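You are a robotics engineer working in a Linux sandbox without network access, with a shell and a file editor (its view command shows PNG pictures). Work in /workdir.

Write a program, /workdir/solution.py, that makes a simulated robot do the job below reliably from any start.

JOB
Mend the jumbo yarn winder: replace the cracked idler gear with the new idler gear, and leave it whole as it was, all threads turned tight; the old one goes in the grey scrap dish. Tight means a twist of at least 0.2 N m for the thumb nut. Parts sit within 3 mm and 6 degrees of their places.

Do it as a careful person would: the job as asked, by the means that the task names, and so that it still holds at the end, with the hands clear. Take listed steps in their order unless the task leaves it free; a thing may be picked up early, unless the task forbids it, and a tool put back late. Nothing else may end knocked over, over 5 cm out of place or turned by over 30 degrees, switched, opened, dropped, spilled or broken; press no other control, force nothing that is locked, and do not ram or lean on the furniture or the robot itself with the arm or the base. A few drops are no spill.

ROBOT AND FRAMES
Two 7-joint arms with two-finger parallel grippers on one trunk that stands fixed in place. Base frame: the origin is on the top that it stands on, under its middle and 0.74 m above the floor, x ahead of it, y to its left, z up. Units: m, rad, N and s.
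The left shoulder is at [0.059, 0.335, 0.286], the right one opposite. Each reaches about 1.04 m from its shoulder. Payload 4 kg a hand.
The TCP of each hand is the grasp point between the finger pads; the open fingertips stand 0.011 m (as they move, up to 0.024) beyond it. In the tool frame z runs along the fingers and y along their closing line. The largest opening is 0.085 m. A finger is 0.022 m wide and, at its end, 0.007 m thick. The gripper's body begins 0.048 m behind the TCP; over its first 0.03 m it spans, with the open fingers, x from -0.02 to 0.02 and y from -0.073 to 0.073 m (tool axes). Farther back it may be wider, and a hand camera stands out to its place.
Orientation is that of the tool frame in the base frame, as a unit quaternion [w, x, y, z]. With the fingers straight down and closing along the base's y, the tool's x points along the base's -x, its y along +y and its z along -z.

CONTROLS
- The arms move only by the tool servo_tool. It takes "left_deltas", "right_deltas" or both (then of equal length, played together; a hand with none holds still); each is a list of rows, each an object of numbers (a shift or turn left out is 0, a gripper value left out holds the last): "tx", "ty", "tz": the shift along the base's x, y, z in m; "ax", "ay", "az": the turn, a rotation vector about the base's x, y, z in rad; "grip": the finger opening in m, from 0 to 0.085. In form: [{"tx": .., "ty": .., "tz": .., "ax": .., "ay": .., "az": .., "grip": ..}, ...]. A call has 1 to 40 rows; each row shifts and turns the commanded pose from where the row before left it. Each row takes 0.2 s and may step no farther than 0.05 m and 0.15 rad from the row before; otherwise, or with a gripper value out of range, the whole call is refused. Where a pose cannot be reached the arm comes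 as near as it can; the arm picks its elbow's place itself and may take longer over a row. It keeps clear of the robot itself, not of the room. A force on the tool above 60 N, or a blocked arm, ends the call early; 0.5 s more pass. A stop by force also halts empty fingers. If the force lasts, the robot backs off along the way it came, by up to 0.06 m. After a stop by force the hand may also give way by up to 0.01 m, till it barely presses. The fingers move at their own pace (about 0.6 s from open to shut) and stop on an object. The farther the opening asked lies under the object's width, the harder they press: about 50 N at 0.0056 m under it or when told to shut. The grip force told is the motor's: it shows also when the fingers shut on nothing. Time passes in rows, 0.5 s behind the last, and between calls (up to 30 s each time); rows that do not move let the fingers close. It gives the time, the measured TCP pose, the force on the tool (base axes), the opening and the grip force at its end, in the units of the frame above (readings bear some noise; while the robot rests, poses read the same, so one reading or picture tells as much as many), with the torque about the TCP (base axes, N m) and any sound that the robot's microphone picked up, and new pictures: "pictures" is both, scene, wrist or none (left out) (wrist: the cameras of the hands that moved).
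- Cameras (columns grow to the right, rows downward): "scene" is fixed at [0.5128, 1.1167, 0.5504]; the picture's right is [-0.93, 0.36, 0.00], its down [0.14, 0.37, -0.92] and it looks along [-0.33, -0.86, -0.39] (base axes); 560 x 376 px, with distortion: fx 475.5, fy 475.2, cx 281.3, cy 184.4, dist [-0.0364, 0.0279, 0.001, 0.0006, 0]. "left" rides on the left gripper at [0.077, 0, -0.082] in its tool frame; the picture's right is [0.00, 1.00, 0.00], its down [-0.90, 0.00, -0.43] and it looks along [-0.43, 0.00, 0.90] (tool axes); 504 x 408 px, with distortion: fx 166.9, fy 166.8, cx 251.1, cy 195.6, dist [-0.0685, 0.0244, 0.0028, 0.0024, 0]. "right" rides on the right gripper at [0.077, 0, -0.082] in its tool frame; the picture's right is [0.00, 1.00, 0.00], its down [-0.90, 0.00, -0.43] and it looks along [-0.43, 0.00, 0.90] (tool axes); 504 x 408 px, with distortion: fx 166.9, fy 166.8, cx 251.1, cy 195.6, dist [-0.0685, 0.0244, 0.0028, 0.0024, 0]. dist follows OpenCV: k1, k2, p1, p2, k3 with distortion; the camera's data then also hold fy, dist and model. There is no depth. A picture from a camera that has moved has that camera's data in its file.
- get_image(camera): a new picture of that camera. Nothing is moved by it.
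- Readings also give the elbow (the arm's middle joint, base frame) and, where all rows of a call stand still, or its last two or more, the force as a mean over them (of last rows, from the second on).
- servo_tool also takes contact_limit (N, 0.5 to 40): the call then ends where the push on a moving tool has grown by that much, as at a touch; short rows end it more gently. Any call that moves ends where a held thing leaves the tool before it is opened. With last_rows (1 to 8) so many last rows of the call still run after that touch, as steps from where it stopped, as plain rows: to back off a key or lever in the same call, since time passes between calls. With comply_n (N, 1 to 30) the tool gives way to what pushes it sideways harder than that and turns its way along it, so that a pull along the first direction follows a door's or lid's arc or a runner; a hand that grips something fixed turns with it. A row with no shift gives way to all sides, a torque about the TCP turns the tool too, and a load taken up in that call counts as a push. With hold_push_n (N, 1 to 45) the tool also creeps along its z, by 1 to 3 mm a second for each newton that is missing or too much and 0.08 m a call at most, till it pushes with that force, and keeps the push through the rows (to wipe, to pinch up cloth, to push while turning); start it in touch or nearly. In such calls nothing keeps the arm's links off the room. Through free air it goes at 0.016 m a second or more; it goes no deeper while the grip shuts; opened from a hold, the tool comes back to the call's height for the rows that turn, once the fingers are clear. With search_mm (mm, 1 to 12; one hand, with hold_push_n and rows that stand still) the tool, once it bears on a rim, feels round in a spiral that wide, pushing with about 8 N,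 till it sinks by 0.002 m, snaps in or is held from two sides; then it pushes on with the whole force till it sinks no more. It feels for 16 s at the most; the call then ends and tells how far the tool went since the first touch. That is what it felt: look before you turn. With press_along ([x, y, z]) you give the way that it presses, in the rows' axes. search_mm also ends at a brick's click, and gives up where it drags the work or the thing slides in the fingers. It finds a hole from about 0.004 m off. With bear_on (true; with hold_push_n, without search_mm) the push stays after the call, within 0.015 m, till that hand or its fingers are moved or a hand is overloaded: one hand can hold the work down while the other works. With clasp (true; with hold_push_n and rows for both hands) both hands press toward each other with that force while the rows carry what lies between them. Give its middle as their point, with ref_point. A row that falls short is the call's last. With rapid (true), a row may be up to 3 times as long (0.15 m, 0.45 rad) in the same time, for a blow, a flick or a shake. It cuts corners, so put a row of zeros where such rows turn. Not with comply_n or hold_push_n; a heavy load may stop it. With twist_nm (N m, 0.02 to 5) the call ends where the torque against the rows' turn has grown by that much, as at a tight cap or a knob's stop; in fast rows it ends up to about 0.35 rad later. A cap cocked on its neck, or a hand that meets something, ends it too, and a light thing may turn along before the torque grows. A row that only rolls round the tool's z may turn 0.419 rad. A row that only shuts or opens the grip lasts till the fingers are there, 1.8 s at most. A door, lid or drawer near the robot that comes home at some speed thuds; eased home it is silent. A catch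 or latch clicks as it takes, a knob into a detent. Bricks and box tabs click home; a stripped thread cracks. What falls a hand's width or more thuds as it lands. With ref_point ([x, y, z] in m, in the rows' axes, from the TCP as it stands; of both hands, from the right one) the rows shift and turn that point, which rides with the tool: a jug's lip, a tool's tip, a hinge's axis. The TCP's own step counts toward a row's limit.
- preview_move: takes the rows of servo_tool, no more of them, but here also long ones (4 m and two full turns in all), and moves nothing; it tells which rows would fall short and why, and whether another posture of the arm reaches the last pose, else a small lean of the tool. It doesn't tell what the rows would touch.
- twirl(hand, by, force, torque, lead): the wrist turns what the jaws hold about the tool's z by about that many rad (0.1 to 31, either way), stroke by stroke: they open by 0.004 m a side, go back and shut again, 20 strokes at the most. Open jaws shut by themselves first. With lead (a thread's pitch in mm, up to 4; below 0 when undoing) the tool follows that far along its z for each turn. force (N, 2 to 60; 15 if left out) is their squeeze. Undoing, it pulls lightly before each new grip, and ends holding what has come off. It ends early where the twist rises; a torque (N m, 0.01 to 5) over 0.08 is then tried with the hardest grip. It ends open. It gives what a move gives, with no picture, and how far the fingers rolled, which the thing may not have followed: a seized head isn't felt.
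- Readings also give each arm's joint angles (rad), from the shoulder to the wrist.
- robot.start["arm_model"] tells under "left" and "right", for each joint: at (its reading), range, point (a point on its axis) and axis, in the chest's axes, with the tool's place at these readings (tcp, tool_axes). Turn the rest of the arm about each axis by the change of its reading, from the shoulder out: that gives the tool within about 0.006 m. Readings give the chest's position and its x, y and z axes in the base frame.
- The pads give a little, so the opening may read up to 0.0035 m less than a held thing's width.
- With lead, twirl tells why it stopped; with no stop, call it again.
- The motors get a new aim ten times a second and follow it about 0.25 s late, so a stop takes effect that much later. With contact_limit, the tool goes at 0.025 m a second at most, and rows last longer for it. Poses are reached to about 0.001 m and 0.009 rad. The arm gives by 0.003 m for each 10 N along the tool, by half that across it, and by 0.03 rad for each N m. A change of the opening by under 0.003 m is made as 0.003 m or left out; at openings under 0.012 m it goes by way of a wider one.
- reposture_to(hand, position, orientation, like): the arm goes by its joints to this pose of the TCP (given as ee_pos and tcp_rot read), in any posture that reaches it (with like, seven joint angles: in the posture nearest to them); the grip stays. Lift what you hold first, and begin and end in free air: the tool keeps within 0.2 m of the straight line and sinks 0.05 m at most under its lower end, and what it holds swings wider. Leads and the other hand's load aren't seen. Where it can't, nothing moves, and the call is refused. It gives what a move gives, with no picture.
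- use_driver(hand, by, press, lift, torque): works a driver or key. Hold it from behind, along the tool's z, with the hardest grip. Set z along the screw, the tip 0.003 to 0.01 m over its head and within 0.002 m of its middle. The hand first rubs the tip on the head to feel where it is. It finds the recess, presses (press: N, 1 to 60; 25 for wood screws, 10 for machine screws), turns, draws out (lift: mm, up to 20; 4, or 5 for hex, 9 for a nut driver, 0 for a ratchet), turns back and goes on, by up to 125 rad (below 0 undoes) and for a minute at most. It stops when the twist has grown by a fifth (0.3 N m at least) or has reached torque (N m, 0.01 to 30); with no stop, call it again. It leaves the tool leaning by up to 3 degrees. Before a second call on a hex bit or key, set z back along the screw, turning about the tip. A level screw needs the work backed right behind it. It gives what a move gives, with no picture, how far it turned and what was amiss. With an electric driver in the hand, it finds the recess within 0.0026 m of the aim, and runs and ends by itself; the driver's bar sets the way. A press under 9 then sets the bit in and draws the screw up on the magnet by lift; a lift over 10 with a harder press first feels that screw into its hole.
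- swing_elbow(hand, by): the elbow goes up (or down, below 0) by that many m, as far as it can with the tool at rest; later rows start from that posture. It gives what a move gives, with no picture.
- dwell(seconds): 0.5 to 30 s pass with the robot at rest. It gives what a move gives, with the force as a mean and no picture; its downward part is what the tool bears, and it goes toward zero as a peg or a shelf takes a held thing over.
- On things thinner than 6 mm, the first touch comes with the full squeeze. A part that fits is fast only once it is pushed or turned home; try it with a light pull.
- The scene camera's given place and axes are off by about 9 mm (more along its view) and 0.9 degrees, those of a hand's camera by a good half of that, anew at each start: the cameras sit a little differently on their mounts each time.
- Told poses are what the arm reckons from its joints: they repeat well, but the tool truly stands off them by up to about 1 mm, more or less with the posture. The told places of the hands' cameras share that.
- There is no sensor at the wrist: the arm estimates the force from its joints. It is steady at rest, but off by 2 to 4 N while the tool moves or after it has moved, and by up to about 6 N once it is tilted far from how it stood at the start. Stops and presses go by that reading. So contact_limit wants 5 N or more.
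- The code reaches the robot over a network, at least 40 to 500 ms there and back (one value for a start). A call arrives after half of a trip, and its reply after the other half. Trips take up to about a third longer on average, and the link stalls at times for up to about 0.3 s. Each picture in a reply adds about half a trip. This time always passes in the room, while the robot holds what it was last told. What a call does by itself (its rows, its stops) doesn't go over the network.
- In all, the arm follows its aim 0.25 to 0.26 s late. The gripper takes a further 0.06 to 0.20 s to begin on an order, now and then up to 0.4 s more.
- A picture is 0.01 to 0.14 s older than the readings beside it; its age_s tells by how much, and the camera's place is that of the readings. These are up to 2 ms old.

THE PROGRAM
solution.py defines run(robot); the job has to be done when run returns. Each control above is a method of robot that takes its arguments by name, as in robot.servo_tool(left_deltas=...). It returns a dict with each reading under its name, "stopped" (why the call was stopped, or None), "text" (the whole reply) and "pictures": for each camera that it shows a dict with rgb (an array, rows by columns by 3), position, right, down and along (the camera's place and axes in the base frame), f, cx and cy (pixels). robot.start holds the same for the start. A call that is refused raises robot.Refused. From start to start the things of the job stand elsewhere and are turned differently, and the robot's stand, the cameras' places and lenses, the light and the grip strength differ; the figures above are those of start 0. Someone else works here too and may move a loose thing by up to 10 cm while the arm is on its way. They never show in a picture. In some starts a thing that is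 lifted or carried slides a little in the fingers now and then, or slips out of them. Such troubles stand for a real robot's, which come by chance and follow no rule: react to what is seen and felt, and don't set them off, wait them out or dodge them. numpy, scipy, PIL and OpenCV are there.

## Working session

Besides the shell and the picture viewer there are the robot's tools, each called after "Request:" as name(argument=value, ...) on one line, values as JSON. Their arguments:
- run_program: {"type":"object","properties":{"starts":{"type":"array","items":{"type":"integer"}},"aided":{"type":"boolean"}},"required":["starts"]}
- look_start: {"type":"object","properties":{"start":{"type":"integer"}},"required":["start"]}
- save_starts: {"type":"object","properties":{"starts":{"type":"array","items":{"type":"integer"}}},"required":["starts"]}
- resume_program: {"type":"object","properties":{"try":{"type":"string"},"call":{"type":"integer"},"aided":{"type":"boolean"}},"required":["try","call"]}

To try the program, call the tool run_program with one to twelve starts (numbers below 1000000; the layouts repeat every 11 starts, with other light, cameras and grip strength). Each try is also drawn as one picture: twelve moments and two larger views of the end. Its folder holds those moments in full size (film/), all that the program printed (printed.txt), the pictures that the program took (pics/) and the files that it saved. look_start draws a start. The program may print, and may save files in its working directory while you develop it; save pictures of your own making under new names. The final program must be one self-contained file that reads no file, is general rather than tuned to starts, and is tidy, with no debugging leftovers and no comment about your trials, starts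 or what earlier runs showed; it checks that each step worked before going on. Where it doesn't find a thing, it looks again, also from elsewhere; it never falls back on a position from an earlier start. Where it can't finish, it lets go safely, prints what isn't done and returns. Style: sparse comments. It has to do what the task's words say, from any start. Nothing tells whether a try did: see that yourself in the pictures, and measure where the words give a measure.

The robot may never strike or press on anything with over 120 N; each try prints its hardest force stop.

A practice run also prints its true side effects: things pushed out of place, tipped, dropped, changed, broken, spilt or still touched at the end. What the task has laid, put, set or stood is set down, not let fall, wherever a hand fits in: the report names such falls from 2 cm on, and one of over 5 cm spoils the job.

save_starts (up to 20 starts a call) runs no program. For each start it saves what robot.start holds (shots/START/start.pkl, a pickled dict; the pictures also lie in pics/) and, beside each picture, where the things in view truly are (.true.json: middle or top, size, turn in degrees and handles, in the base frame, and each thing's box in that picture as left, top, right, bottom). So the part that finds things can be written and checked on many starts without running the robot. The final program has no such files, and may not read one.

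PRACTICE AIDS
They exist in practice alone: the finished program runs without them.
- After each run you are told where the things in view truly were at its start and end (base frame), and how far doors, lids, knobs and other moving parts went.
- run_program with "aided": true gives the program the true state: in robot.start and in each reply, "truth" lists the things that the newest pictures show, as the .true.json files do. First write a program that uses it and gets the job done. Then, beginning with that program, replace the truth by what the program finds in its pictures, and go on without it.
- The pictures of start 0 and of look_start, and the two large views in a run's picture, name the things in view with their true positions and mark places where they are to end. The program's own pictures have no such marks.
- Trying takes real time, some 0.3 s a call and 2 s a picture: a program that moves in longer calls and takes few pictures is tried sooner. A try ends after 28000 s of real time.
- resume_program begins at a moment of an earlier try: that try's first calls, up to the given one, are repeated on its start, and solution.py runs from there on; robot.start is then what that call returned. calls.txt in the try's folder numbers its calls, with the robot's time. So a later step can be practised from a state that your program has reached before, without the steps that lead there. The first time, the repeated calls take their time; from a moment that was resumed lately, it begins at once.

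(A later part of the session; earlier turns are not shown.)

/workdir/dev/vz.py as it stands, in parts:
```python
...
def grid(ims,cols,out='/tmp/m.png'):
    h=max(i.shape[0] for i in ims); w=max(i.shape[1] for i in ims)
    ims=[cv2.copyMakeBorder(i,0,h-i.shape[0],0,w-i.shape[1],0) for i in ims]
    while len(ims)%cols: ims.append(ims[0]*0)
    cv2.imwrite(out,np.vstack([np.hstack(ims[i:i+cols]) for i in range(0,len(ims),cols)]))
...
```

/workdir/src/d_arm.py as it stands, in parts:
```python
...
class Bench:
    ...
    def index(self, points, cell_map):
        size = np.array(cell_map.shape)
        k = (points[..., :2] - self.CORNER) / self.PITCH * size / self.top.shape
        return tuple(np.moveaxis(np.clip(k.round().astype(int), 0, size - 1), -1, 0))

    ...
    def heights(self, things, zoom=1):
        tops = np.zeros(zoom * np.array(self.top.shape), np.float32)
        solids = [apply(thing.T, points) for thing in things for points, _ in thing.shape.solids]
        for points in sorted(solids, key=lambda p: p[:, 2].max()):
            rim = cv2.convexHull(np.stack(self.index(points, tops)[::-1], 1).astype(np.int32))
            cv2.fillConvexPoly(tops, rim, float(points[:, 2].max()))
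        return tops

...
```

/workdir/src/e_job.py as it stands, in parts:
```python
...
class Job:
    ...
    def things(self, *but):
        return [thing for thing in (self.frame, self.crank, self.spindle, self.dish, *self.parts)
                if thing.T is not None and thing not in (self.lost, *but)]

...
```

```bash
cd /workdir && cat src/c_vision.py
```

```text
# ---------------------------------------------------------------- pictures

def sample(image, uv, how=cv2.INTER_LINEAR):
    uv = np.asarray(uv, np.float32)
    rows = uv.reshape(-1, uv.shape[-2], 2)
    return cv2.remap(image, rows, None, how).reshape(uv.shape[:-1] + image.shape[2:])


class View:
    """A picture with its camera; mount is the shared correction of where that camera sits."""

    def __init__(self, picture, mount, blockers=()):
        axes = np.stack([picture['right'], picture['down'], picture['along']], 1)
        self.told = pose(picture['position'], Rotation.from_matrix(axes).as_rotvec())
        self.mount, self.blockers = mount, list(blockers)
        self.focal = np.array([picture['f'], picture['fy']])
        self.centre = np.array([picture['cx'], picture['cy']])
        self.dist = picture['dist']
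        rgb = cv2.GaussianBlur(picture['rgb'].astype(np.float32), (0, 0), 0.7)
        self.size = np.array(rgb.shape[1::-1])
        r, g, b = cv2.split(rgb)
        light = (r + g + b) / 3
        bands = cv2.merge([light, 2 * (r - g), 1.5 * (b - g)])
        level = cv2.GaussianBlur(light, (0, 0), 3)[..., None] + 40
        self.slopes = [cv2.Scharr(bands, -1, dx, 1 - dx) / 32 / level for dx in (1, 0)]
        log = np.log(rgb + 4)
        tone = np.dstack([log[..., 0] - log[..., 1], log[..., 2] - log[..., 1], log[..., 1]])
        green = (np.abs(tone[..., :2] - PAINTS['table'][0][:2]) < 0.13).all(-1)
        if green.sum() > 1000:
            tone += np.float32(PAINTS['table'][0] - np.median(tone[green], 0))
        self.tone = tone
        odds = {name: np.exp(-0.5 * (((tone - mean) / spread) ** 2).sum(-1)) / np.sqrt(np.prod(spread))
                for name, (mean, spread) in PAINTS.items()}
        total = sum(odds.values()) + 0.1
        self.paint = {name: np.float32(o / total) for name, o in odds.items()}
        self.hollow = np.clip((1 - (light + 2) / (np.float32(cv2.medianBlur(np.uint8(light), 11)) + 2)) / 0.3, 0, 1)

    def camera(self, nudge=np.zeros(6)):
        return self.told @ pose(*np.split(self.mount + nudge, 2))

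    def project(self, points, camera=None):
        p = apply(inv(self.camera() if camera is None else camera), points)
        x, y = np.moveaxis(np.clip(p[..., :2] / np.maximum(p[..., 2:], 1e-3), -9, 9), -1, 0)
        k1, k2, p1, p2, k3 = self.dist
        r = x * x + y * y
        gain = 1 + r * (k1 + r * (k2 + r * k3))
        return np.stack([x * gain + 2 * p1 * x * y + p2 * (r + 2 * x * x),
                         y * gain + p1 * (r + 2 * y * y) + 2 * p2 * x * y], -1) * self.focal + self.centre

    def sees(self, points, others=(), margin=0.001):
        eye, uv = self.camera()[:3, 3], self.project(points)
        clear = ((uv > 4) & (uv < self.size - 5)).all(-1)
        for thing in self.blockers + list(others):
            back = inv(thing.T)
            hit, enter = thing.shape.crossings(apply(back, eye), apply(back, points[clear]), margin)
            clear[clear] = ~(hit & (enter < 1)).any(1)
        return clear

    def single_out(self, paint, things):
        """Mark as 'new' what neither the table nor these things explain, and let that stand for the paint."""
        solids = [(apply(thing.T, points), own) for thing in things for points, own in thing.shape.solids]
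        names, back = ['table', *sorted({own for _, own in solids})], inv(self.camera())
        drawn = np.zeros(self.tone.shape[:2], np.uint8)
        for points, own in sorted(solids, key=lambda solid: solid[0][:, 2].max()):
            if (apply(back, points)[:, 2] > 0.01).all():
                cv2.fillConvexPoly(drawn, cv2.convexHull(self.project(points).astype(np.int32)), names.index(own))
        known, alike = np.zeros((2, *drawn.shape), np.float32)
        for k in np.unique(drawn):
            near = cv2.dilate(np.uint8(drawn == k), np.ones((5, 5)))
            off = (((self.tone - np.median(self.tone[drawn == k], 0)) / (0.2, 0.3, 1.0)) ** 2).sum(-1)
            usual = {'table': self.paint['table'], 'plain': 1}.get(names[k], np.clip(1.5 - off / 2, 0, 1))
            known = np.maximum(known, np.float32(near * usual))
            if names[k] == paint:
                alike = near * self.paint[paint]
        self.paint['new'], self.paint[paint] = 1 - known, np.maximum(1 - known, alike)

    def outline(self, shape, T, others=(), spacing=2.5):
        """The rim points of a shape that should show as edges: points (its frame), normals (picture), paints."""
        eye = self.camera()[:3, 3]
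        pixel = norm(T[:3, 3] - eye) / self.focal[0]
        points, out, owner = shape.silhouette(apply(inv(T), eye), spacing * pixel)
        world, paints = apply(T, points), shape.paints[owner]
        keep = self.sees(world) & (paints != 'plain')
        for other, place in [(shape, T)] + [(t.shape, t.T) for t in others]:
            back, k = inv(place), np.flatnonzero(keep)
            hit, enter = other.crossings(apply(back, eye), apply(back, world[k]), 0.0008)
            hides = (1 - enter) * norm(world[k] - eye, axis=1)[:, None] > 0.002
            if place is T:
                hides |= shape.paints == paints[k, None]
                hides[np.arange(len(k)), owner[k]] = False
            keep[k] = ~(hit & hides).any(1)
        points, out, world = points[keep], out[keep] @ T[:3, :3].T, world[keep]
        uv = self.project(world)
        along = unit(self.project(world + 1e-4 * np.cross(out, unit(world - eye))) - uv)
        normal = along[:, ::-1] * (1, -1)
        normal *= np.sign(((self.project(world + 1e-4 * out) - uv) * normal).sum(1))[:, None]
        return points, normal, paints[keep]

    def edges(self, uv, normal, paints, gap=2.0):
        """At uv (..., n, 2): the slope across each rim, and how far its paint lies inside and not outside."""
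        slope = sum(sample(s, uv, cv2.INTER_CUBIC) * normal[:, k, None] for k, s in enumerate(self.slopes))
        step = np.zeros(uv.shape[:-1])
        for name in set(paints):
            k = paints == name
            inside, outside = (sample(self.paint[name], uv[..., k, :] + s * normal[k]) for s in (-gap, gap))
            step[..., k] = inside - outside
        return norm(slope, axis=-1), step

    def match(self, thing, others, reach):
        points, normal, paints = self.outline(thing.shape, thing.T, others)
        if len(points) < 5:
            return None
        uv = self.project(apply(thing.T, points))
        offsets = np.arange(-reach - 0.5, reach + 0.6, 0.5)
        slope, step = self.edges(uv + offsets[:, None, None] * normal, normal, paints)
        peak = (slope[1:-1] >= slope[:-2]) & (slope[1:-1] > slope[2:])
        worth = (slope / (slope + 0.04) * (0.3 + 0.7 * np.maximum(step, 0)))[1:-1] * peak
        best = (worth * np.exp(-0.5 * (offsets[1:-1, None] / reach) ** 2)).argmax(0)
        k = np.arange(len(points))
        a, b, c = (slope[best + j, k] for j in range(3))
        offset = offsets[best + 1] + 0.25 * np.clip((a - c) / np.minimum(a - 2 * b + c, -1e-9), -1, 1)
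        return points, uv + offset[:, None] * normal, normal, worth[best, k]


def fit(things, views, slack, others=(), reaches=(4, 3, 2, 1.5), frame=None, calibrate=False):
    """Move things as one (and the camera's mount) till their rims lie on edges; gives the share of rim that does.

    slack is how far they are expected to be off, along and about the axes of frame."""
    frame = things[0].T if frame is None else frame
    local = [inv(frame) @ thing.T for thing in things]
    slack = np.r_[slack, MOUNT_SLACK * calibrate]
    free, x, share = np.flatnonzero(slack), np.zeros(12), 0.0
    mount = views[0].mount

    def misses(x):
        T = frame @ pose(x[:3], x[3:6])
        return np.concatenate([((view.project(apply(T @ own, points), view.camera(x[6:])) - edge) * normal).sum(1)
                               for view, own, points, edge, normal, _ in found])

    for reach in reaches:
        found = [(view, own, *match) for view in views for thing, own in zip(things, local)
                 if (match := view.match(thing, [t for t in (*things, *others) if t is not thing], reach))]
        if not found:
            return 0.0
        worth = np.concatenate([match[-1] for match in found])
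        slopes = np.stack([(misses(x + 1e-5 * np.eye(12)[k]) - misses(x)) / 1e-5 for k in free], 1)
        for scale in (1.0, 0.6, 0.4, 0.3):
            miss = misses(x)
            weight = worth / (1 + (miss / (scale * reach)) ** 2) ** 2
            prior = (x + np.r_[np.zeros(6), mount])[free] / slack[free] ** 2
            x[free] -= np.linalg.solve(slopes.T * weight @ slopes + np.diag(slack[free] ** -2),
                                       slopes.T @ (weight * miss) + prior)
        share = np.mean(np.minimum(worth / 0.3, 1) * (np.abs(misses(x)) < 1))
        for thing, own in zip(things, local):
            thing.T = frame @ pose(x[:3], x[3:6]) @ own
        mount += x[6:]
        x[6:] = 0
    return share


def cells(x0, x1, y0, y1, pitch):
    return np.stack(np.meshgrid(np.arange(x0, x1, pitch), np.arange(y0, y1, pitch), [0.0], indexing='ij'), -1)[:, :, 0]


def painted(views, paint, points, others=()):
    """Per view and point: how much the picture shows that paint there, or nan where it doesn't show the point."""
    line = points.reshape(-1, 3)
    maps = [np.where(view.sees(line, others).reshape(points.shape[:2]),
                     sample(view.paint[paint], view.project(points)), np.nan) for view in views]
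    return np.array(maps)


def patches(views, paint, radius, heights, centre, span, others=()):
    """The places at these heights where a patch of that paint and size is seen, the plainest first."""
    pitch = max(radius / 5, 0.004)
    grid, worths = cells(centre[0] - span, centre[0] + span, centre[1] - span, centre[1] + span, pitch), []
    for height in heights:
        maps = painted(views, paint, grid + height * UP, others)
        mean = np.nansum(maps, 0) / (np.isfinite(maps).sum(0) + 0.5)
        worths.append(np.subtract(*(cv2.GaussianBlur(mean, (0, 0), blur * radius / pitch) for blur in (0.6, 1.5))))
    worth, grid[..., 2] = np.max(worths, 0), np.array(heights)[np.argmax(worths, 0)]
    peaks = (worth >= cv2.dilate(worth, np.ones((7, 7)))) & (worth > 0.02)
    return grid[peaks][np.argsort(-worth[peaks])]


def ranked(shape, views, guesses, shifts, others, gap):
    """Each guessed pose at its best shift, with how well its rims match there; the best first."""
    found = []
    for T in guesses:
        total, count = np.zeros(len(shifts)), 10.0
        for view in views:
            points, normal, paints = view.outline(shape, T, others, spacing=1.5 * gap)
            if len(points) > 4:
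                uv = view.project(apply(T, points) + shifts[:, None])
                slope, step = view.edges(uv, normal, paints, gap)
                total += (0.7 * step + 0.3 * slope / (slope + 0.04)).sum(1)
                count += len(points)
        found.append((total.max() / count, pose(shifts[total.argmax()]) @ T))
    return sorted(found, key=lambda option: -option[0])


def search(shape, views, guesses, others=(), span=0.012, gap=2.0):
    """The best of the guessed poses, each shifted about on the table, and how well its rims match."""
    shifts = cells(-span, span * 1.01, -span, span * 1.01, span / 4).reshape(-1, 3)
    return max([(0.0, None)] + ranked(shape, views, guesses, shifts, others, gap), key=lambda option: option[0])


def turns(spot, folds, step, rest=np.eye(4)):
    return [flat(*spot[:2], 0, yaw) @ rest for yaw in np.arange(0, 2 * np.pi / folds - 1e-6, step)]


def cube(span, count):
    return np.stack(np.meshgrid(*[np.linspace(-span, span, count)] * 3), -1).reshape(-1, 3)


def tumbles(count):
    """Turns spread evenly over all the ways to lie."""
    k = np.arange(count) + 0.5
    angles = np.stack([2.399963 * k, np.arccos(1 - 2 * k / count), 2.602581 * k], 1)
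    return [pose(turn=turn) for turn in Rotation.from_euler('ZYZ', angles).as_rotvec()]


def likeness(part, views, others):
    """What speaks for a part's pose besides its rims: it shows there, rests on something, and its bore is dark."""
    points = apply(part.T, part.cloud)
    gap = min(points[:, 2].min(), *(thing.shape.distance(apply(inv(thing.T), points)) for thing in others))
    shown = painted(views, part.paint, points[None], others)
    dark = []
    for view in views if part.folds > 1 else ():
        for z, out in ((0.0, -0.002), (part.height, 0.002)):
            if view.sees(apply(part.T, [(0, 0, z + out)]), [part, *others])[0]:
                dark += list(sample(view.hollow, view.project(apply(part.T, [(0, 0, z)]))))
    return (0.15 * np.mean(dark or 0) - 30 * max(0, abs(gap) - 0.0015)
            - max(0, 0.65 - np.nansum(shown) / (np.isfinite(shown).sum() + 0.2 * len(points))))


def any_pose(part, views, spot, others):
    """The pose, however tilted, in which a part near that spot suits the pictures best, after how well it does."""
    guesses = [pose(spot) @ T @ pose(-part.middle) for T in tumbles(200 if part.is_round else 800)]
    pixel = np.mean([norm(spot - view.told[:3, 3]) / view.focal[0] for view in views])
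    gap, axis, best = max(2.0, part.size / 10 / pixel), part.waists[0][0], (0.0, None)
    spins = [axis @ T @ inv(axis) for T in turns((0, 0), part.folds, 1 / part.folds if part.is_round else 7)]
    over = axis @ pose(turn=(np.pi, 0, 0)) @ inv(axis)
    starts = [T for _, T in ranked(part.rough, views, guesses, cube(0.004 + 0.35 * part.size, 7), (), gap)[:8]]
    for k in range(9):
        T = starts[k] if k < 8 else best[1] @ over
        trial = part.at(ranked(part.shape, views, [T @ spin for spin in spins], cube(gap * pixel, 5), (), 2.0)[0][1])
        share = fit([trial], views, ANY_WAY, others, (gap + 1, gap, 3, 2, 1.5), trial.T @ pose(part.middle))
        score = share + likeness(trial, views, others)
        if best[1] is None or score > best[0]:
            best = score, trial.T
    if not part.is_round and tilt_of(best[1]) > np.pi / 2:
        return best[0], best[1] @ over
    return best
```

```bash
cd /workdir && cat src/d_arm.py; cat dev/hooks.py; cat dev/exp4.py; cat dev/exp3.py; cat dev/build.sh
```

```text
# ---------------------------------------------------------------- the arm

FINGERS_DOWN = pose(turn=(np.pi, 0, 0))
WRIST = np.array([0, 0, -0.3095])
UPPER_ARM, FOREARM, NEAREST, FARTHEST = 0.421, 0.314, 0.245, 0.715
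OPEN = 0.085


def upright(x, y, z, yaw):
    """The tool pointing down, with its camera toward yaw."""
    return flat(x, y, z, yaw) @ FINGERS_DOWN


def raised(T, height):
    return pose(height * UP) @ T


def turned(T, turn, point):
    return pose(point, turn) @ pose(-np.asarray(point)) @ T


def tool_yaw(T):
    return np.arctan2(T[0, 1], -T[1, 1])


def lean_of(T):
    return np.arccos(np.clip(-T[2, 2], -1, 1))


class Arm:
    def __init__(self, robot, hand):
        self.robot, self.hand = robot, hand
        start, model = robot.start, robot.start['arm_model'][hand]
        self.shoulder = np.array(model['point'][1]) @ start['chest axes'] + start['chest position']
        self.roll_sign = -np.sign(np.dot(model['axis'][6], model['tool_axes'][2]))
        self.swing_sign = np.sign(model['axis'][0][2])
        self.mount = np.zeros(6)
        self.read(start)
        self.first_view = View(start['pictures'][hand], self.mount, [Thing('hand', gripper(self.opening), self.T)])
        self.camera_to_tool = inv(self.first_view.told) @ self.T

    def read(self, reply, aim=None):
        """Take in a reply. The commanded pose isn't told, so it is tracked from the rows and the readings."""
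        turn = Rotation.from_quat(np.roll(reply[self.hand + '_tcp_rot'], -1)).as_rotvec()
        self.T = pose(reply[self.hand + '_ee_pos'], turn)
        self.opening = reply[self.hand + '_gripper_width']
        self.joints = np.array(reply[self.hand + '_joint angles'])
        self.stopped = reply.get('stopped')
        if aim is None or self.stopped or apart(self.T, aim) > 0.0015:
            self.aim, self.trust = self.T, 0.5
        else:
            off = inv(aim) @ self.T
            self.aim = aim @ pose(self.trust * off[:3, 3], self.trust * rotvec(off))
            self.trust = max(0.25, self.trust / (1 + self.trust))

    def move(self, *targets, step=0.03, turn=0.14, grip=None, **options):
        """Go straight through the target poses; false if the move was stopped or fell short."""
        rows, aims, at = [], [], self.aim
        for target in targets:
            shift, spin = target[:3, 3] - at[:3, 3], rotvec(target @ inv(at))
            count = int(max(1, np.ceil(norm(shift) / step), np.ceil(norm(spin) / turn)))
            for k in range(1, count + 1):
                rows.append(dict(zip(('tx', 'ty', 'tz', 'ax', 'ay', 'az'), (np.r_[shift, spin] / count).tolist())))
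                aims.append(turned(pose(shift * k / count) @ at, spin * k / count, at[:3, 3] + shift * k / count))
            at = target
        if grip is not None:
            rows[0]['grip'] = float(grip)
        for k in range(0, len(rows), 40):
            aim = aims[k:k + 40][-1]
            self.read(self.robot.servo_tool(**{self.hand + '_deltas': rows[k:k + 40]}, **options), aim)
            if self.stopped or apart(self.T, aim) > 0.01:
                return False
        return True

    def grip(self, opening):
        self.read(self.robot.servo_tool(**{self.hand + '_deltas': [{'grip': float(opening)}]}), self.aim)

    def roll(self, angle, advance=0.0, **options):
        """Turn about the tool's z, anticlockwise from above, and rise by advance."""
        count = int(np.ceil(abs(angle) / 0.4))
        return self.move(*[self.aim @ flat(z=-advance * k / count, yaw=-angle * k / count)
                           for k in range(1, count + 1)], turn=0.41, **options)

    def twirl(self, **options):
        self.read(self.robot.twirl(hand=self.hand, **options))
        return self.stopped or ''

    def wound_up(self):
        """Whether the shoulder or the wrist has flipped over, so that its joints stand the long way round."""
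        first, _, third, _, fifth = np.abs(self.joints[:5])
        return first + third > 3.5 or first > 2.9 or fifth > 2.3

    def unwind(self):
        like = self.joints * (0, 0, 0, 1, 0, 1, 0)
        like[[0, 6]] = self.swing_sign * self.bearing(self.T[:3, 3]), self.roll_sign * self.twist(self.T)
        orientation = np.roll(Rotation.from_matrix(self.T[:3, :3]).as_quat(), 1)
        with suppress(self.robot.Refused):
            self.read(self.robot.reposture_to(hand=self.hand, position=self.T[:3, 3].tolist(),
                                              orientation=orientation.tolist(), like=like.tolist()))

    def look(self):
        view = View(self.robot.get_image(camera=self.hand)['pictures'][self.hand], self.mount)
        view.tool = view.told @ self.camera_to_tool
        view.blockers.append(Thing('hand', gripper(self.opening), view.tool))
        return view

    def bearing(self, point):
        return np.arctan2(point[1] - self.shoulder[1], point[0] - self.shoulder[0])

    def twist(self, T):
        """How far the wrist is rolled from the middle of its range at that pose."""
        return wrap(tool_yaw(T) - self.bearing(T[:3, 3]))

    def twist_now(self):
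        about = 1.2 * self.roll_sign * self.joints[6]
        return about + wrap(self.twist(self.aim) - about)

    def works_at(self, point):
        return 0.15 < norm((point - self.shoulder)[:2]) < 0.8 and abs(self.bearing(point)) < 2.2 and norm(point[:2]) > 0.25

    def reaches(self, T):
        return NEAREST <= norm(apply(T, WRIST) - self.shoulder) <= FARTHEST

    def strain(self, T):
        """How near a leaning tool brings the wrist to its limits or to being straight; 0 while it is well clear."""
        if not self.reaches(T):
            return np.inf
        wrist = apply(T, WRIST)
        far = norm(wrist - self.shoulder)
        dip = (np.arccos((far ** 2 + FOREARM ** 2 - UPPER_ARM ** 2) / (2 * far * FOREARM))
               - np.arcsin((wrist - self.shoulder)[2] / far))
        forearm = upright(0, 0, 0, self.bearing(wrist) + np.pi) @ pose(turn=(0, dip - np.pi / 2, 0))
        swing, bend, roll = Rotation.from_matrix((inv(forearm) @ T @ flat(yaw=np.pi))[:3, :3]).as_euler('ZYZ')
        over = np.maximum([abs(swing) - 1.5, abs(bend - 1.15) - 0.65, abs(roll) - 2.5], 0)
        return 25 * lean_of(T) * (over ** 2).sum() + 20 * max(0, abs(self.twist(T)) - 2.65)

    def leaned(self, T, pivot):
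        """T, leaned about pivot toward or away from the shoulder no more than it takes to be in reach."""
        axis = heading(self.bearing(pivot) + np.pi / 2)
        for angle in sorted(np.radians(np.arange(-45, 45, 0.5)), key=abs):
            if self.reaches(leaning := turned(T, angle * axis, pivot)):
                return leaning
        raise Failed('a place is out of reach')

    def route(self, goal):
        """Poses from here to goal that skirt the shoulder and keep the wrist within its range."""
        ends = self.aim, goal
        first, last = (T[:3, 3] - self.shoulder for T in ends)
        twists = self.twist_now(), self.twist(goal)
        leans = [rotvec(inv(upright(0, 0, 0, tool_yaw(T))) @ T) for T in ends]
        keep_off = min(norm(first[:2]), norm(last[:2]), 0.3)
        bearings = self.bearing(self.aim[:3, 3]), self.bearing(goal[:3, 3])
        sweep = abs(twists[1] - twists[0] + bearings[1] - bearings[0]) + norm(leans[1] - leans[0])
        poses = []
        for share in np.linspace(0, 1, int(max(norm((last - first)[:2]) / 0.02, sweep / 0.12)) + 2):
            point = first + share * (last - first)
            point[:2] *= max(1, keep_off / norm(point[:2]))
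            point += self.shoulder
            yaw = self.bearing(point) + twists[0] + share * (twists[1] - twists[0])
            poses.append(upright(*point, yaw) @ pose(turn=leans[0] + share * (leans[1] - leans[0])))
        return poses


# ---------------------------------------------------------------- the table

class Bench:
    """Where the table is bare, and how high the things on it stand."""

    PITCH, CORNER, STEP, TALLEST = 0.005, np.array([-0.5, -1.1]), 0.02, 0.28

    def __init__(self):
        self.grid = cells(self.CORNER[0], 1.2, self.CORNER[1], 1.1, self.PITCH)
        self.top = np.zeros(self.grid.shape[:2], bool)
        self.clutter = np.zeros(self.grid.shape[:2], np.float32)
        self.see_through = np.zeros((round(self.TALLEST / self.STEP), *self.top.shape), int)

    def index(self, points, cell_map):
        size = np.array(cell_map.shape)
        k = (points[..., :2] - self.CORNER) / self.PITCH * size / self.top.shape
        return tuple(np.moveaxis(np.clip(k.round().astype(int), 0, size - 1), -1, 0))

    def grown(self, cell_map, margin):
        size = 2 * round(margin / self.PITCH * len(cell_map) / len(self.top)) + 1
        return cv2.dilate(np.float32(cell_map), cv2.getStructuringElement(cv2.MORPH_ELLIPSE, (size, size)))

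    def heights(self, things, zoom=1):
        tops = np.zeros(zoom * np.array(self.top.shape), np.float32)
        solids = [apply(thing.T, points) for thing in things for points, _ in thing.shape.solids]
        for points in sorted(solids, key=lambda p: p[:, 2].max()):
            rim = cv2.convexHull(np.stack(self.index(points, tops)[::-1], 1).astype(np.int32))
            cv2.fillConvexPoly(tops, rim, float(points[:, 2].max()))
        return tops

    def survey(self, views, things):
        """What is neither table nor one of the things is clutter, as high as no picture sees the table through it."""
        for level, count in enumerate(self.see_through):
            count += (painted(views, 'table', self.grid + level * self.STEP * UP) > 0.5).sum(0)
        known = self.grown(self.heights(things) > 0, 0.015) > 0
        bare = cv2.morphologyEx(np.uint8(self.see_through[0] >= 2), cv2.MORPH_OPEN, np.ones((3, 3)))
        labels = cv2.connectedComponents(np.uint8(bare | known))[1]
        joined_up = labels == labels[self.index(things[0].T[:3, 3], labels)]
        rim = cv2.convexHull(np.argwhere(joined_up & (bare > 0))[:, ::-1].astype(np.int32))
        self.top = cv2.fillConvexPoly(np.zeros_like(bare), rim, 1) > 0
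        strange = cv2.morphologyEx(np.uint8(self.top & ~joined_up), cv2.MORPH_OPEN, np.ones((5, 5))) > 0
        self.clutter[:] = 0.01 * strange
        for level, count in enumerate(self.see_through[1:], 2):
            self.clutter[strange & (count == 0)] = level * self.STEP

    def terrain(self, things, margin, zoom=1):
        clutter = np.kron(self.grown(self.clutter, max(margin, 0.015)), np.ones((zoom, zoom), np.float32))
        return np.maximum(self.grown(self.heights(things, zoom), margin), clutter)

    def clearance(self, terrain, points, table=True):
        below = terrain[self.index(points, terrain)]
        return np.min(points[:, 2] - below, where=table | (below > 0), initial=1.0)

    def is_top(self, point):
        return self.top[self.index(point, self.top)]

    def is_bare(self, view, spot, radius, others):
        """Whether a picture shows only table about a spot; if it doesn't, the spot counts as clutter from now on."""
        near = norm(self.grid - spot, axis=-1) < radius
        seen = painted([view], 'table', self.grid[near][None], others)
        if (seen < 0.2).sum() < 20:
            return True
        self.clutter[near] = np.maximum(self.clutter[near], 0.03)
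        return False

    def room(self, blocked):
        return cv2.distanceTransform(np.uint8(~blocked), cv2.DIST_L2, 5) * self.PITCH


# ======== dev hooks
import pickle, sys, traceback, time as _time
cv2.setNumThreads(1)
D = dict(n=0, depth=0, t=0.0, truth=[], job=None, calls=0, reply=None)
_log = open('log.txt', 'w')
def L(*a):
    _log.write('%6.1f c%d %s%s\n' % (D['t'], D['calls'], '  ' * D['depth'], ' '.join(str(x) for x in a))); _log.flush()
def P(T):
    if T is None: return 'None'
    up = T[2, 2] > 0
    return '(%.1f %.1f %.1f y%.1f t%.1f)' % (*(T[:3, 3] * 1e3), np.degrees(yaw_of(T) if up else tool_yaw(T)), np.degrees(tilt_of(T if up else T @ FINGERS_DOWN)))
def S(x):
    if isinstance(x, Thing): return x.name
    if isinstance(x, np.ndarray) and x.shape == (4, 4): return P(x)
    if isinstance(x, np.ndarray): return str(x.round(4))
    if isinstance(x, View): return 'v%s' % getattr(x, 'n', '')
    if isinstance(x, (list, tuple)): return '[' + ','.join(S(y) for y in x[:5]) + (',..' if len(x) > 5 else '') + ']'
    if isinstance(x, float): return '%.4g' % x
    if callable(x): return x.__name__
    return str(x)
class Spy:
    def __init__(s, r): s.r = r; s.start = r.start; s.Refused = r.Refused
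    def __getattr__(s, name):
        def call(**k):
            rep = getattr(s.r, name)(**k); D['calls'] += 1; D['t'] = rep.get('time', D['t'])
            if rep.get('truth'): D['truth'] = rep['truth']
            if name == 'get_image': D['pic'] = rep
            else:
                D['reply'] = rep
                h = k.get('hand') or ('left' if 'left_deltas' in k else 'right')
                T = pose(rep[h + '_ee_pos'], Rotation.from_quat(np.roll(rep[h + '_tcp_rot'], -1)).as_rotvec())
                txt = ' | '.join(l for l in rep['text'].split('\n') if not l.startswith(('left_', 'right_', 'chest', 'time', 'picture')) and 'joints allow' not in l)
                rows = k.get(h + '_deltas', [])
                L('.', name[:5], len(rows), {a: b for a, b in k.items() if not a.endswith('deltas') and a != 'hand'} or '', P(T), 'w%.1f' % (1e3 * rep[h + '_gripper_width']), 'g%.0f' % rep[h + '_grip_force'], 'F', rep[h + '_ft_force'], 'Tz', rep[h + '_wrist_torque'][2], 'q', np.round(rep[h + '_joint angles'], 2).tolist(), 'ez%.2f' % rep[h + '_elbow'][2], txt)
            return rep
        return call
SEEN = set()
_look = Arm.look
def look(self):
    v = _look(self); v.n = D['n']; D['n'] += 1; j = D['job']
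    pickle.dump(dict(pic=D['pic']['pictures'][self.hand], tool=v.tool, w=self.opening, mount=self.mount.copy(), truth=D['pic'].get('truth'), t=D['t'],
                     things=[(t.name, t.T, getattr(t, 'seated', None)) for t in j.things()], held=j.held and j.held.name, hold=j.hold), open('v%03d.pkl' % v.n, 'wb'))
    L('look', v.n, P(v.tool))
    for t in j.things():
        c = [x for x in D['pic'].get('truth') or [] if x['name'] == NAMES.get(t.name) and 'centre' in x]
        if not c: continue
        T = v.tool @ j.hold if t is j.held and j.hold is not None else t.T
        m = apply(T, (t.shape.corners.max(0) + t.shape.corners.min(0)) / 2)
        x = min(c, key=lambda x: norm(m - x['centre'])); d = (x['centre'] - m) * 1e3
        if t.name == 'thumb nut' and len(c) == 1 and min(j.nuts, key=lambda n: norm(n.T[:3, 3] - x['centre'])) is not t: continue
        key = (id(t), tuple((d / 3).round()))
        if t.name not in ('crank', 'spindle') and (norm(d) > (2.5 if t is j.held else 5) or abs(x['tilt'] - np.degrees(tilt_of(T))) > 3) and key not in SEEN:
            SEEN.add(key); L('# OFF', t.name, 'held' if t is j.held else '', d.round(1), 'tool', (d @ v.tool[:3, :3]).round(1), 'tilt', x['tilt'], 'believed %.0f' % np.degrees(tilt_of(T)), 'v%d' % v.n)
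    return v
Arm.look = look
NAMES = {'winding head': 'winding head', 'thumb nut': 'thumb nut', 'gear bridge': 'gear bridge', 'cracked gear': 'cracked idler gear', 'new gear': 'idler gear', 'scrap dish': 'grey scrap dish', 'crank': 'crank wheel', 'spindle': 'spindle gear'}
def TR(t):
    c = [x for x in D['truth'] if x['name'] == NAMES.get(t.name) and 'centre' in x]
    if not c or t.T is None: return ''
    m = apply(t.T, (t.shape.corners.max(0) + t.shape.corners.min(0)) / 2)
    x = min(c, key=lambda x: norm(m - x['centre']))
    return 'TRUE d=%s y%.0f t%.0f' % (((m - x['centre']) * 1e3).round(1), x['yaw'], x['tilt'])
_fit = fit
def fit(things, views, *a, **k):
    b = P(things[0].T); r = _fit(things, views, *a, **k)
    if not D.get('quiet'): L('fit', things[0].name, S(views), b, '->', P(things[0].T), 'share %.2f' % r, TR(things[0]), 'mount %s' % (views[0].mount * 1e3).round(1) if k.get('calibrate') else '')
    return r
_search = search
def search(*a, **k):
    r = _search(*a, **k); L('search', len(a[2]), '%.2f' % r[0], P(r[1])); return r
_any = any_pose
def any_pose(part, views, spot, others):
    D['quiet'] = 1; r = _any(part, views, spot, others); D['quiet'] = 0
    L('# any_pose', part.name, S(views), S(spot), '%.2f' % r[0], S(apply(r[1], part.middle)), 'tilt %.0f' % np.degrees(tilt_of(r[1])), TR(part.at(r[1]))); return r
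_path = Job.path
def path(self, goal, grip):
    p = _path(self, goal, grip)
    if self.held:
        c = np.array([(T @ self.hold)[:3, 3] for T in p]); L('# carry', self.held.name, 'len %.0f top %.0f rows %d' % (1e3 * norm(np.diff(c, axis=0), axis=1).sum(), 1e3 * c[:, 2].max(), len(p)))
    return p
Job.path = path
def trace(name, f):
    def g(self, *a, **k):
        L('>', name, *[S(x) for x in a], k or ''); D['depth'] += 1
        if name == 'persist': save(self)
        try: r = f(self, *a, **k)
        except BaseException as e: L('!!', name, repr(e)); raise
        finally: D['depth'] -= 1
        if r is not None: L('<', name, S(r), ('hold ' + S((self.hold[:3, 3] * 1e3).round(1)) + S(np.degrees(rotvec(self.hold @ FINGERS_DOWN @ flat(yaw=-yaw_of(self.hold @ FINGERS_DOWN))).round(1)))) if name == 'sight' and self.held else '')
        if name == 'plan_rescue': L('# plan lean %.0f pitch %.0f width %.0f land %.0f strain %.1f' % (np.degrees(lean_of(a[0].T @ r[0])), np.degrees(lean_of(r[0])), r[1] * 1e3, np.degrees(tilt_of(landing(a[0], r[0], hand_cloud(r[1]))[1])), self.arm.strain(a[0].T @ r[0])))
        if name == 'sight' and self.slid: L('# slid')
        return r
    g.__name__ = name
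    return g
def state(j):
    ts = (j.frame, j.crank, j.spindle, j.dish, *j.parts)
    return dict(top=np.packbits(j.bench.top), clutter=np.float16(j.bench.clutter), things=[(t.T, t.seated, getattr(t, 'seat', None)) for t in ts], hand=j.arm and j.arm.hand, mount=j.arm and j.arm.mount, step=D['step'], calls=D['calls'], see=__import__('zlib').compress(np.uint8(j.bench.see_through.clip(0, 2)).tobytes()), scrapped=j.scrapped)
def save(j):
    pickle.dump(state(j), open('ck%02d.pkl' % D['step'], 'wb')); L('# step', D['step'], 'call', D['calls']); D['step'] += 1
D['step'] = 0
for _n, _f in list(vars(Job).items()):
    if callable(_f) and _n not in ('__init__', 'things', 'move', 'grasps', 'steps', 'lifts', 'path', 'suits_seat', 'is_scrapped', 'fit_held', 'lookouts', 'lose'): setattr(Job, _n, trace(_n, _f))
_init = Job.__init__
def init(self, robot): D['job'] = self; _init(self, robot)
Job.__init__ = init
_run = run
def run(robot):
    pickle.dump(robot.start, open('start.pkl', 'wb'))
    try: _run(Spy(robot))
    finally: L('end', traceback.format_exc()); print('t', D['t'], 'looks', D['n'])

# practice: let parts fall along their way to and from the seat, then recover them
def fall(self, part, tilt):
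    rng = D.setdefault('rng', np.random.default_rng(int(self.robot.start['pictures']['scene']['rgb'].sum()) + 1))
    self.persist(self.fetch_any, part)
    goal = raised(self.frame.T @ part.seat @ flat(yaw=rng.uniform(-1, 1) if part in self.nuts else 0) @ inv(self.hold), part.rise + 0.012)
    if part.folds > 1: goal = upright(*goal[:3, 3], self.arm.bearing(goal[:3, 3]) + rng.uniform(-1.5, 1.5))
    goal = self.arm.leaned(goal, goal[:3, 3])
    path = self.path(goal, None)
    near = [k for k, T in enumerate(path) if apart(T, goal) < 0.13] or [len(path) - 1]
    far = np.array([apart(path[k], goal) for k in near]); k = near[np.abs(far - rng.uniform(0.0, 0.11)).argmin()]
    if tilt:
        G = raised(self.free_spot(part, flat(), 0.06) @ inv(self.hold), 0.05); path = self.path(G, None); k = len(path)
    try:
        self.move(*path[:max(k, 1)], step=0.04); nxt = path[k:k + 2] or [self.arm.aim]
        if tilt:
            T = self.arm.aim; self.move(turned(T, rng.choice([-1, 1]) * rng.uniform(0.55, 0.8) * heading(self.arm.bearing(T[:3, 3])), T[:3, 3])); nxt = [self.arm.aim]
        L('# DROP', part.name, 'from', P(part.T))
        self.arm.move(*nxt, grip=OPEN); self.arm.grip(OPEN)
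        self.lose(part)
    except Lost: pass
    self.persist(lambda: None)
def fetch_any(self, part):
    for _ in range(3):
        if lean_of(self.pick(part, self.plan_grasp)) < 0.3: return
        self.park()
Job.fall, Job.fetch_any = fall, fetch_any
_steps = Job.steps
def steps(self):
    s = _steps(self); f = lambda p, t=0: ('fall', self.fall, p, t)
    return SCHEDULE(self, s, f)
Job.steps = steps
def SCHEDULE(j, s, f):
    return s[:4] + [s[4 + int(j.robot.start['pictures']['scene']['rgb'].sum()) % 2], ('pick nut', lambda: D.update(nut=next(n for n in j.nuts if not n.seated)))] + [('fall', lambda t=t: j.fall(D['nut'], t)) for t in (0, 0, 0)] + [f(j.head), f(j.head)]

# practice: open the hand now and then while carrying
CHANCE, TILT, ONLY = 0.45, 0.6, None
_travel = Job.travel
def travel(self, goal, grip=None):
    rng = D.setdefault('rng', np.random.default_rng(int(self.robot.start['pictures']['scene']['rgb'].sum()) + 1))
    n = D.setdefault('drops', {}); part = self.held
    if part and (not ONLY or part.name in ONLY) and n.get((D['step'], id(part)), 0) < 1 and lean_of(self.arm.T) < 0.3 and rng.random() < CHANCE:
        n[D['step'], id(part)] = 1
        path = self.path(goal, grip); k = int(rng.integers(2, len(path) - 2))
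        self.move(*path[:k], step=0.04)
        if rng.random() < TILT:
            T = raised(self.arm.aim, 0.03); self.move(T, turned(T, rng.uniform(0.1, 0.5) * heading(rng.uniform(0, 6.28)), T[:3, 3]))
            nxt = [self.arm.aim]
        else: nxt = path[k:k + 2]
        L('# DROP', part.name, 'from', P(part.T))
        self.arm.move(*nxt, grip=OPEN); self.arm.grip(OPEN)
        self.lose(part)
    return _travel(self, goal, grip)
Job.travel = travel
#!/bin/bash
cd /workdir; cat src/[a-z]_*.py > solution.py
[ "$1" = clean ] || cat dev/hooks.py >> solution.py
[ -f "$1" ] && cat "$1" >> solution.py
python3 -m py_compile solution.py; rm -rf __pycache__
```

```bash
cd /workdir && ls runs/027_start25 | head -30; cat dev/offjob.py; cat dev/rec.py; cat dev/odd.py; cat dev/vz.py; nproc; free -g | head -2; du -sh runs
```

```text
calls.txt
ck00.pkl
ck01.pkl
ck02.pkl
ck03.pkl
ck04.pkl
ck05.pkl
ck06.pkl
ck07.pkl
ck08.pkl
ck09.pkl
ck10.pkl
ck11.pkl
ck12.pkl
ck13.pkl
ck14.pkl
ck15.pkl
ck16.pkl
ck17.pkl
film
film.png
log.txt
pics
printed.txt
solution.py
start.pkl
v000.pkl
v001.pkl
v002.pkl
v003.pkl
from vz import *
import types
RUN=os.environ.get('RUN','025_start9')
d=pickle.load(open('runs/'+RUN+'/start.pkl','rb')); ck=pickle.load(open(sorted(glob.glob('runs/'+RUN+'/ck*.pkl'))[-1],'rb'))
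j=Job(types.SimpleNamespace(start=d)); j.arm=j.arms[ck['hand']=='right']
j.bench.top=np.unpackbits(ck['top'])[:j.bench.top.size].reshape(j.bench.top.shape)>0; j.bench.clutter=np.float32(ck['clutter'])
for t,(T,s,_) in zip((j.frame,j.crank,j.spindle,j.dish,*j.parts),ck['things']): t.T,t.seated=T,s
import sys,re
for d in [a for a in sys.argv[1:] if a[0]!='-']:
    print('=====',d); quiet=0
    for l in open(d+'/log.txt'):
        m=re.match(r'\s*([\d.]+) (c\d+) +(.*)',l)
        if not m: continue
        t=m[3]; show=t.startswith(('# DROP','# plan','# slid','# step')) and not t.startswith('# step') or t.startswith(('> recover','> hunt'))
        if t.startswith('# any_pose'):
            show=float(re.search(r'\] (-?\d\.\d\d) \[',t)[1])>0.3 or '-a' in sys.argv
            t=re.sub(r'# any_pose (.*?) \[(v\d+),.*?\] \[.*?\] ',r'  pose \2 ',t)
        if t.startswith('!!'): show=not quiet; quiet=1
        else: quiet=0
        if t.startswith('# OFF'): show='-o' in sys.argv
        if t.startswith('. ') and ('out of reach' in t or 'left the' in t or 'crack' in t or 'short' in t or t.startswith('. repos')): show=True; t=re.sub(r' F \[.*?\] Tz \S+','',t)
        if t.startswith('> insert') or t.startswith('> start_thread'): k=0
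        if t.startswith('> aim_at_seat'):
            k+=1
            if k>1: show=True; t='RETRY %d'%k
        if t.startswith('> persist') and '-s' in sys.argv: show=True; t=t[10:40]
        if show: print(m[1],m[2],t[:230])
import sys,re,numpy as np
for d in [a for a in sys.argv[1:] if a[0]!='-']:
    print('=====',d)
    for l in open(d+'/log.txt'):
        if not re.match(r'\s*[\d.]+ c\d+ ',l): continue
        l=l.rstrip(); body=l[l.index(' ',l.index(' c')+1):]; depth=(len(body)-len(body.lstrip())-1)//2; t=body.strip(); show=False
        head=l[:l.index(' ',l.index(' c')+1)]
        if t.startswith('!!') or t.startswith('#') and not t.startswith('# step') or t.startswith('< confirm False') or t.startswith('> hunt') or t.startswith('> aim_at_seat') and '-a' in sys.argv: show=True
        if t.startswith('> persist') and '-s' in sys.argv: show=True; t=t[10:40]
        m=re.match(r'< ease ([\d.e-]+)',t)
        if t.startswith('fit'):
            sh=float(re.search(r'share ([\d.]+)',t)[1]); e=re.search(r'TRUE d=\[([^\]]*)\]',t)
            if sh<0.5 or (e and np.abs(np.array(e[1].split(),float)).max()>2.2): show=True; t=re.sub(r'\(.*?\) -> ','',t)
        if t.startswith('. ') and ('out of reach' in t or 'thud' in t or 'sound' in t or 'left the' in t or 'crack' in t or t.startswith(('. repos',))): show=True; t=re.sub(r' q \[.*?\] ez\S+','',t)
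        if t.startswith('> insert') or t.startswith('> start_thread'): k=0
        if t.startswith('> aim_at_seat'):
            k+=1
            if k>1: show=True; t='RETRY %d after %s'%(k,laststop)
        if t.startswith('. ') and 'contact_limit' in t: laststop=re.search(r'\(.*?\)',t)[0]
        if t.startswith('. twirl'): show=True; t='twirl '+t[t.index('fingers rolled'):][:70]
        if show: print(head,t[:200])
import pickle,sys,time,glob,os
sys.path.insert(0,'/workdir/dev')
for f in sorted(glob.glob('/workdir/src/[a-z]_*.py')): exec(compile(open(f).read(),f,'exec'))
def toolT(p,q): return pose(p,Rotation.from_quat(np.roll(q,-1)).as_rotvec())
def startviews(s):
    d=pickle.load(open(f'/workdir/shots/{s}/start.pkl','rb')); V={}
    for c,p in d['pictures'].items():
        V[c]=View(p,np.zeros(6),[] if c=='scene' else [Thing('g',gripper(.085),toolT(d[c+'_ee_pos'],d[c+'_tcp_rot']))]); V[c].rgb=p['rgb']
    return d,V
def loadv(f,mount):
    d=pickle.load(open('/workdir/runs/'+f+'.pkl','rb')); T=np.eye(4); T[:3,:3]=d['R']; T[:3,3]=d['p']
    v=View(d['pic'],mount,[Thing('g',gripper(d['w']),T)]); v.rgb=d['pic']['rgb']; v.tool=T; v.name=f; v.truth=d['truth']; return v
def overlay(v,things,others=(),sc=3,crop=None,hand=False,around=None,label=None):
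    im=cv2.resize(v.rgb[:,:,::-1],None,fx=sc,fy=sc,interpolation=cv2.INTER_CUBIC)
    def dot(uv,c):
        for p in uv:
            if np.abs(p).max()<2000: cv2.circle(im,tuple(np.round(((p+.5)*sc-.5)*16).astype(int).tolist()),14,c,-1,cv2.LINE_AA,4)
    for t in things:
        P,n,_=v.outline(t.shape,t.T,[o for o in list(things)+list(others) if o is not t])
        if len(P): dot(v.project(apply(t.T,P)),(255,0,255))
    for b in v.blockers if hand else []:
        P,_,_=b.shape.silhouette(apply(inv(b.T),v.camera()[:3,3]),.002); dot(v.project(apply(b.T,P)),(255,255,0))
    if around:
        c=v.project(apply(things[0].T,things[0].shape.corners.mean(0))); c=np.clip(c,around,v.size-around).astype(int); crop=(c[0]-around,c[1]-around,c[0]+around,c[1]+around)
    if crop: im=im[int(crop[1]*sc):int(crop[3]*sc),int(crop[0]*sc):int(crop[2]*sc)].copy()
    if label: cv2.putText(im,label,(3,13),0,.45,(0,255,255),1)
    return im
def grid(ims,cols,out='/tmp/m.png'):
    h=max(i.shape[0] for i in ims); w=max(i.shape[1] for i in ims)
    ims=[cv2.copyMakeBorder(i,0,h-i.shape[0],0,w-i.shape[1],0) for i in ims]
    while len(ims)%cols: ims.append(ims[0]*0)
    cv2.imwrite(out,np.vstack([np.hstack(ims[i:i+cols]) for i in range(0,len(ims),cols)]))
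PARTS={p.name:p for p in (winding_head(),thumb_nut(flat()),gear_bridge(),idler_gear('cracked gear','yellow'),idler_gear('new gear','green'))}
OLD_GEAR,NEW_GEAR=PARTS['cracked gear'].shape,PARTS['new gear'].shape
NAMES={'cracked gear':'cracked idler gear','new gear':'idler gear'}
ALL={'frame':FRAME,'crank':CRANK,'spindle':SPINDLE,'scrap dish':DISH,'winding head':HEAD,'thumb nut':NUT,'gear bridge':BRIDGE,'cracked gear':OLD_GEAR,'new gear':NEW_GEAR}
def lastmount(run):
    return pickle.load(open(sorted(glob.glob('/workdir/runs/%s/v*.pkl'%run))[-1],'rb'))['mount']
def lv(run,n,mount=None):
    d=pickle.load(open('/workdir/runs/%s/v%03d.pkl'%(run,n),'rb'))
    v=View(d['pic'],lastmount(run) if mount is None else mount,[Thing('g',gripper(d['w']),d['tool'])]); v.rgb=d['pic']['rgb']; v.tool=d['tool']; v.truth=d['truth']; v.d=d
    v.things=[Thing(t[0],ALL[t[0]],t[1]) for t in d['things']]; v.name='%s/%d'%(run[4:],n)
    return v
def true_of(v,name,near):
    c=[x for x in v.truth if x['name']==name and 'centre' in x]
    return min(c,key=lambda x:norm(np.array(x['centre'])-near)) if c else None
2
               total        used        free      shared  buff/cache   available
Mem:               3           0           3           0           0           3
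2.2G	runs
```

```bash
cd /workdir && cat > dev/maps.py <<'E'
from vz import *
import types
def load(run,k):
    d=pickle.load(open('runs/'+run+'/start.pkl','rb')); ck=pickle.load(open('runs/%s/ck%02d.pkl'%(run,k),'rb'))
    j=Job(types.SimpleNamespace(start=d)); j.arm=j.arms[ck['hand']=='right']
    j.bench.top=np.unpackbits(ck['top'])[:j.bench.top.size].reshape(j.bench.top.shape)>0; j.bench.clutter=np.float32(ck['clutter'])
    for t,(T,s,_) in zip((j.frame,j.crank,j.spindle,j.dish,*j.parts),ck['things']): t.T,t.seated=T,s
    return j
def draw(j,lines=(),half=0.42):
    b=j.bench; z=3; h=b.heights(j.things(),z); k=lambda m:np.kron(m,np.ones((z,z)))
    im=np.zeros(h.shape+(3,),np.uint8); im[k(b.top)>0]=(70,110,70); im[k(b.clutter)>0]=(60,60,200)
    im[h>0]=(np.clip(h[h>0]/0.12,0,1)[:,None]*155+100)
    ix=lambda p:tuple(int(v) for v in b.index(np.array(p),h)[::-1])
    cv2.circle(im,ix(j.arm.shoulder),5,(255,200,0),-1); cv2.circle(im,ix(j.arm.shoulder),int(.24/.005*z),(255,200,0),1); cv2.circle(im,ix([0,0,0]),5,(0,200,255),-1)
    for l in lines: cv2.polylines(im,[np.array([ix(p) for p in l])],False,(255,0,255),1)
    c=ix((j.frame.T[:3,3]*2+j.arm.shoulder)/3); r=int(half/.005*z)
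    im=cv2.copyMakeBorder(im,r,r,r,r,0)[c[1]:c[1]+2*r,c[0]:c[0]+2*r]
    return im[::-1,::-1].copy()
if __name__=='__main__':
    print([(r,len(glob.glob(r+'/ck*'))) for r in glob.glob('runs/02[56]*')])
    grid([draw(load(r,7)) for r in sys.argv[1:]],3)
E
dev/py dev/maps.py 025_start9 025_start10 025_start12 2>&1 | tail -5
```

```text
[('runs/025_start12', 14), ('runs/025_start8', 14), ('runs/025_start9', 13), ('runs/026_start19', 11), ('runs/025_start10', 14), ('runs/025_start14', 14), ('runs/026_start23', 5), ('runs/025_start17', 14), ('runs/025_start18', 14), ('runs/025_start13', 14)]
```

View /tmp/m.png

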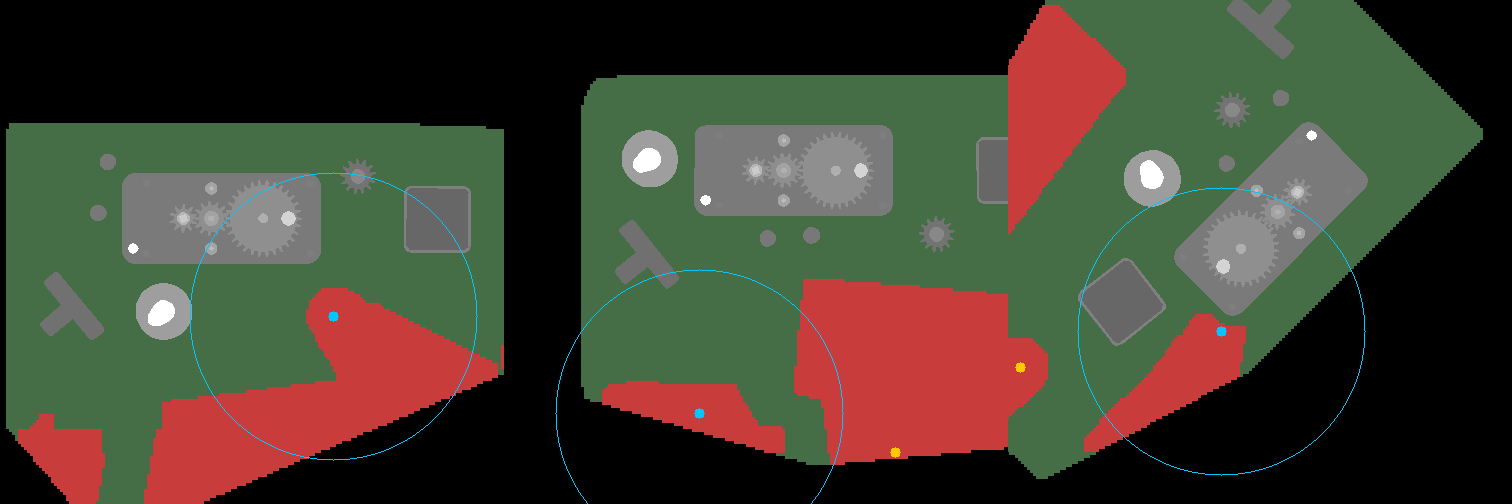

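```bash
cd /workdir && grep -l "left the" runs/02[0-5]*/log.txt runs/01*/log.txt 2>/dev/null; for f in $(grep -l "left the" runs/02[0-5]*/log.txt runs/01*/log.txt); do echo == $f; grep -B7 "left the" $f | grep -E " \. |> (pick|park|insert|start_thread|scrap)" | sed -E 's/ F \[.*ez[0-9.]+//' | cut -c1-200; done
```

```text
runs/025_start12/log.txt
runs/025_start9/log.txt
== runs/025_start12/log.txt
 448.7 c178           . servo 4 {'contact_limit': 20} (431.1 -354.5 50.7 y8.7 t1.8) w24.0 g39 
 448.7 c178     > insert new gear (0.0 0.0 21.0 y1.0 t0.0) [[0,0,0],[0,0,0],[1,0,0],[-1,0,0],[0,1,0],..] 
 450.8 c179         . servo 14  (358.2 -386.2 106.7 y-10.9 t1.8) w0.0 g32 stopped in row 7 (right hand): the held thing left the tool; the commanded pose is now the measured one
 833.7 c360           . servo 4 {'contact_limit': 20} (449.0 -435.7 37.4 y-17.7 t0.2) w26.7 g39 
 833.7 c360     > start_thread thumb nut 
 835.3 c361         . servo 27  (447.6 -434.6 117.0 y-16.2 t0.4) w0.0 g31 stopped in row 4 (right hand): the held thing left the tool; the commanded pose is now the measured one
== runs/025_start9/log.txt
 315.4 c130     > park 
 321.0 c131         . servo 21  (229.8 724.3 69.0 y100.3 t0.2) w0.0 g31 stopped in row 21 (left hand): the held thing left the tool; the commanded pose is now the measured one
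 763.3 c336           . servo 4 {'contact_limit': 20} (56.3 627.1 98.1 y-49.2 t0.0) w32.4 g38 
 763.3 c336     > insert winding head (46.6 0.0 63.0 y17.8 t0.0) [[0,0,0],[0,0,4],[0,0,-4],[0,0,8],[0,0,-8],..] 
 764.6 c337         . servo 14  (69.2 626.6 183.1 y-50.9 t0.3) w0.0 g31 stopped in row 4 (left hand): the held thing left the tool; the commanded pose is now the measured onegrep: runs/01*/log.txt: No such file or directory
```

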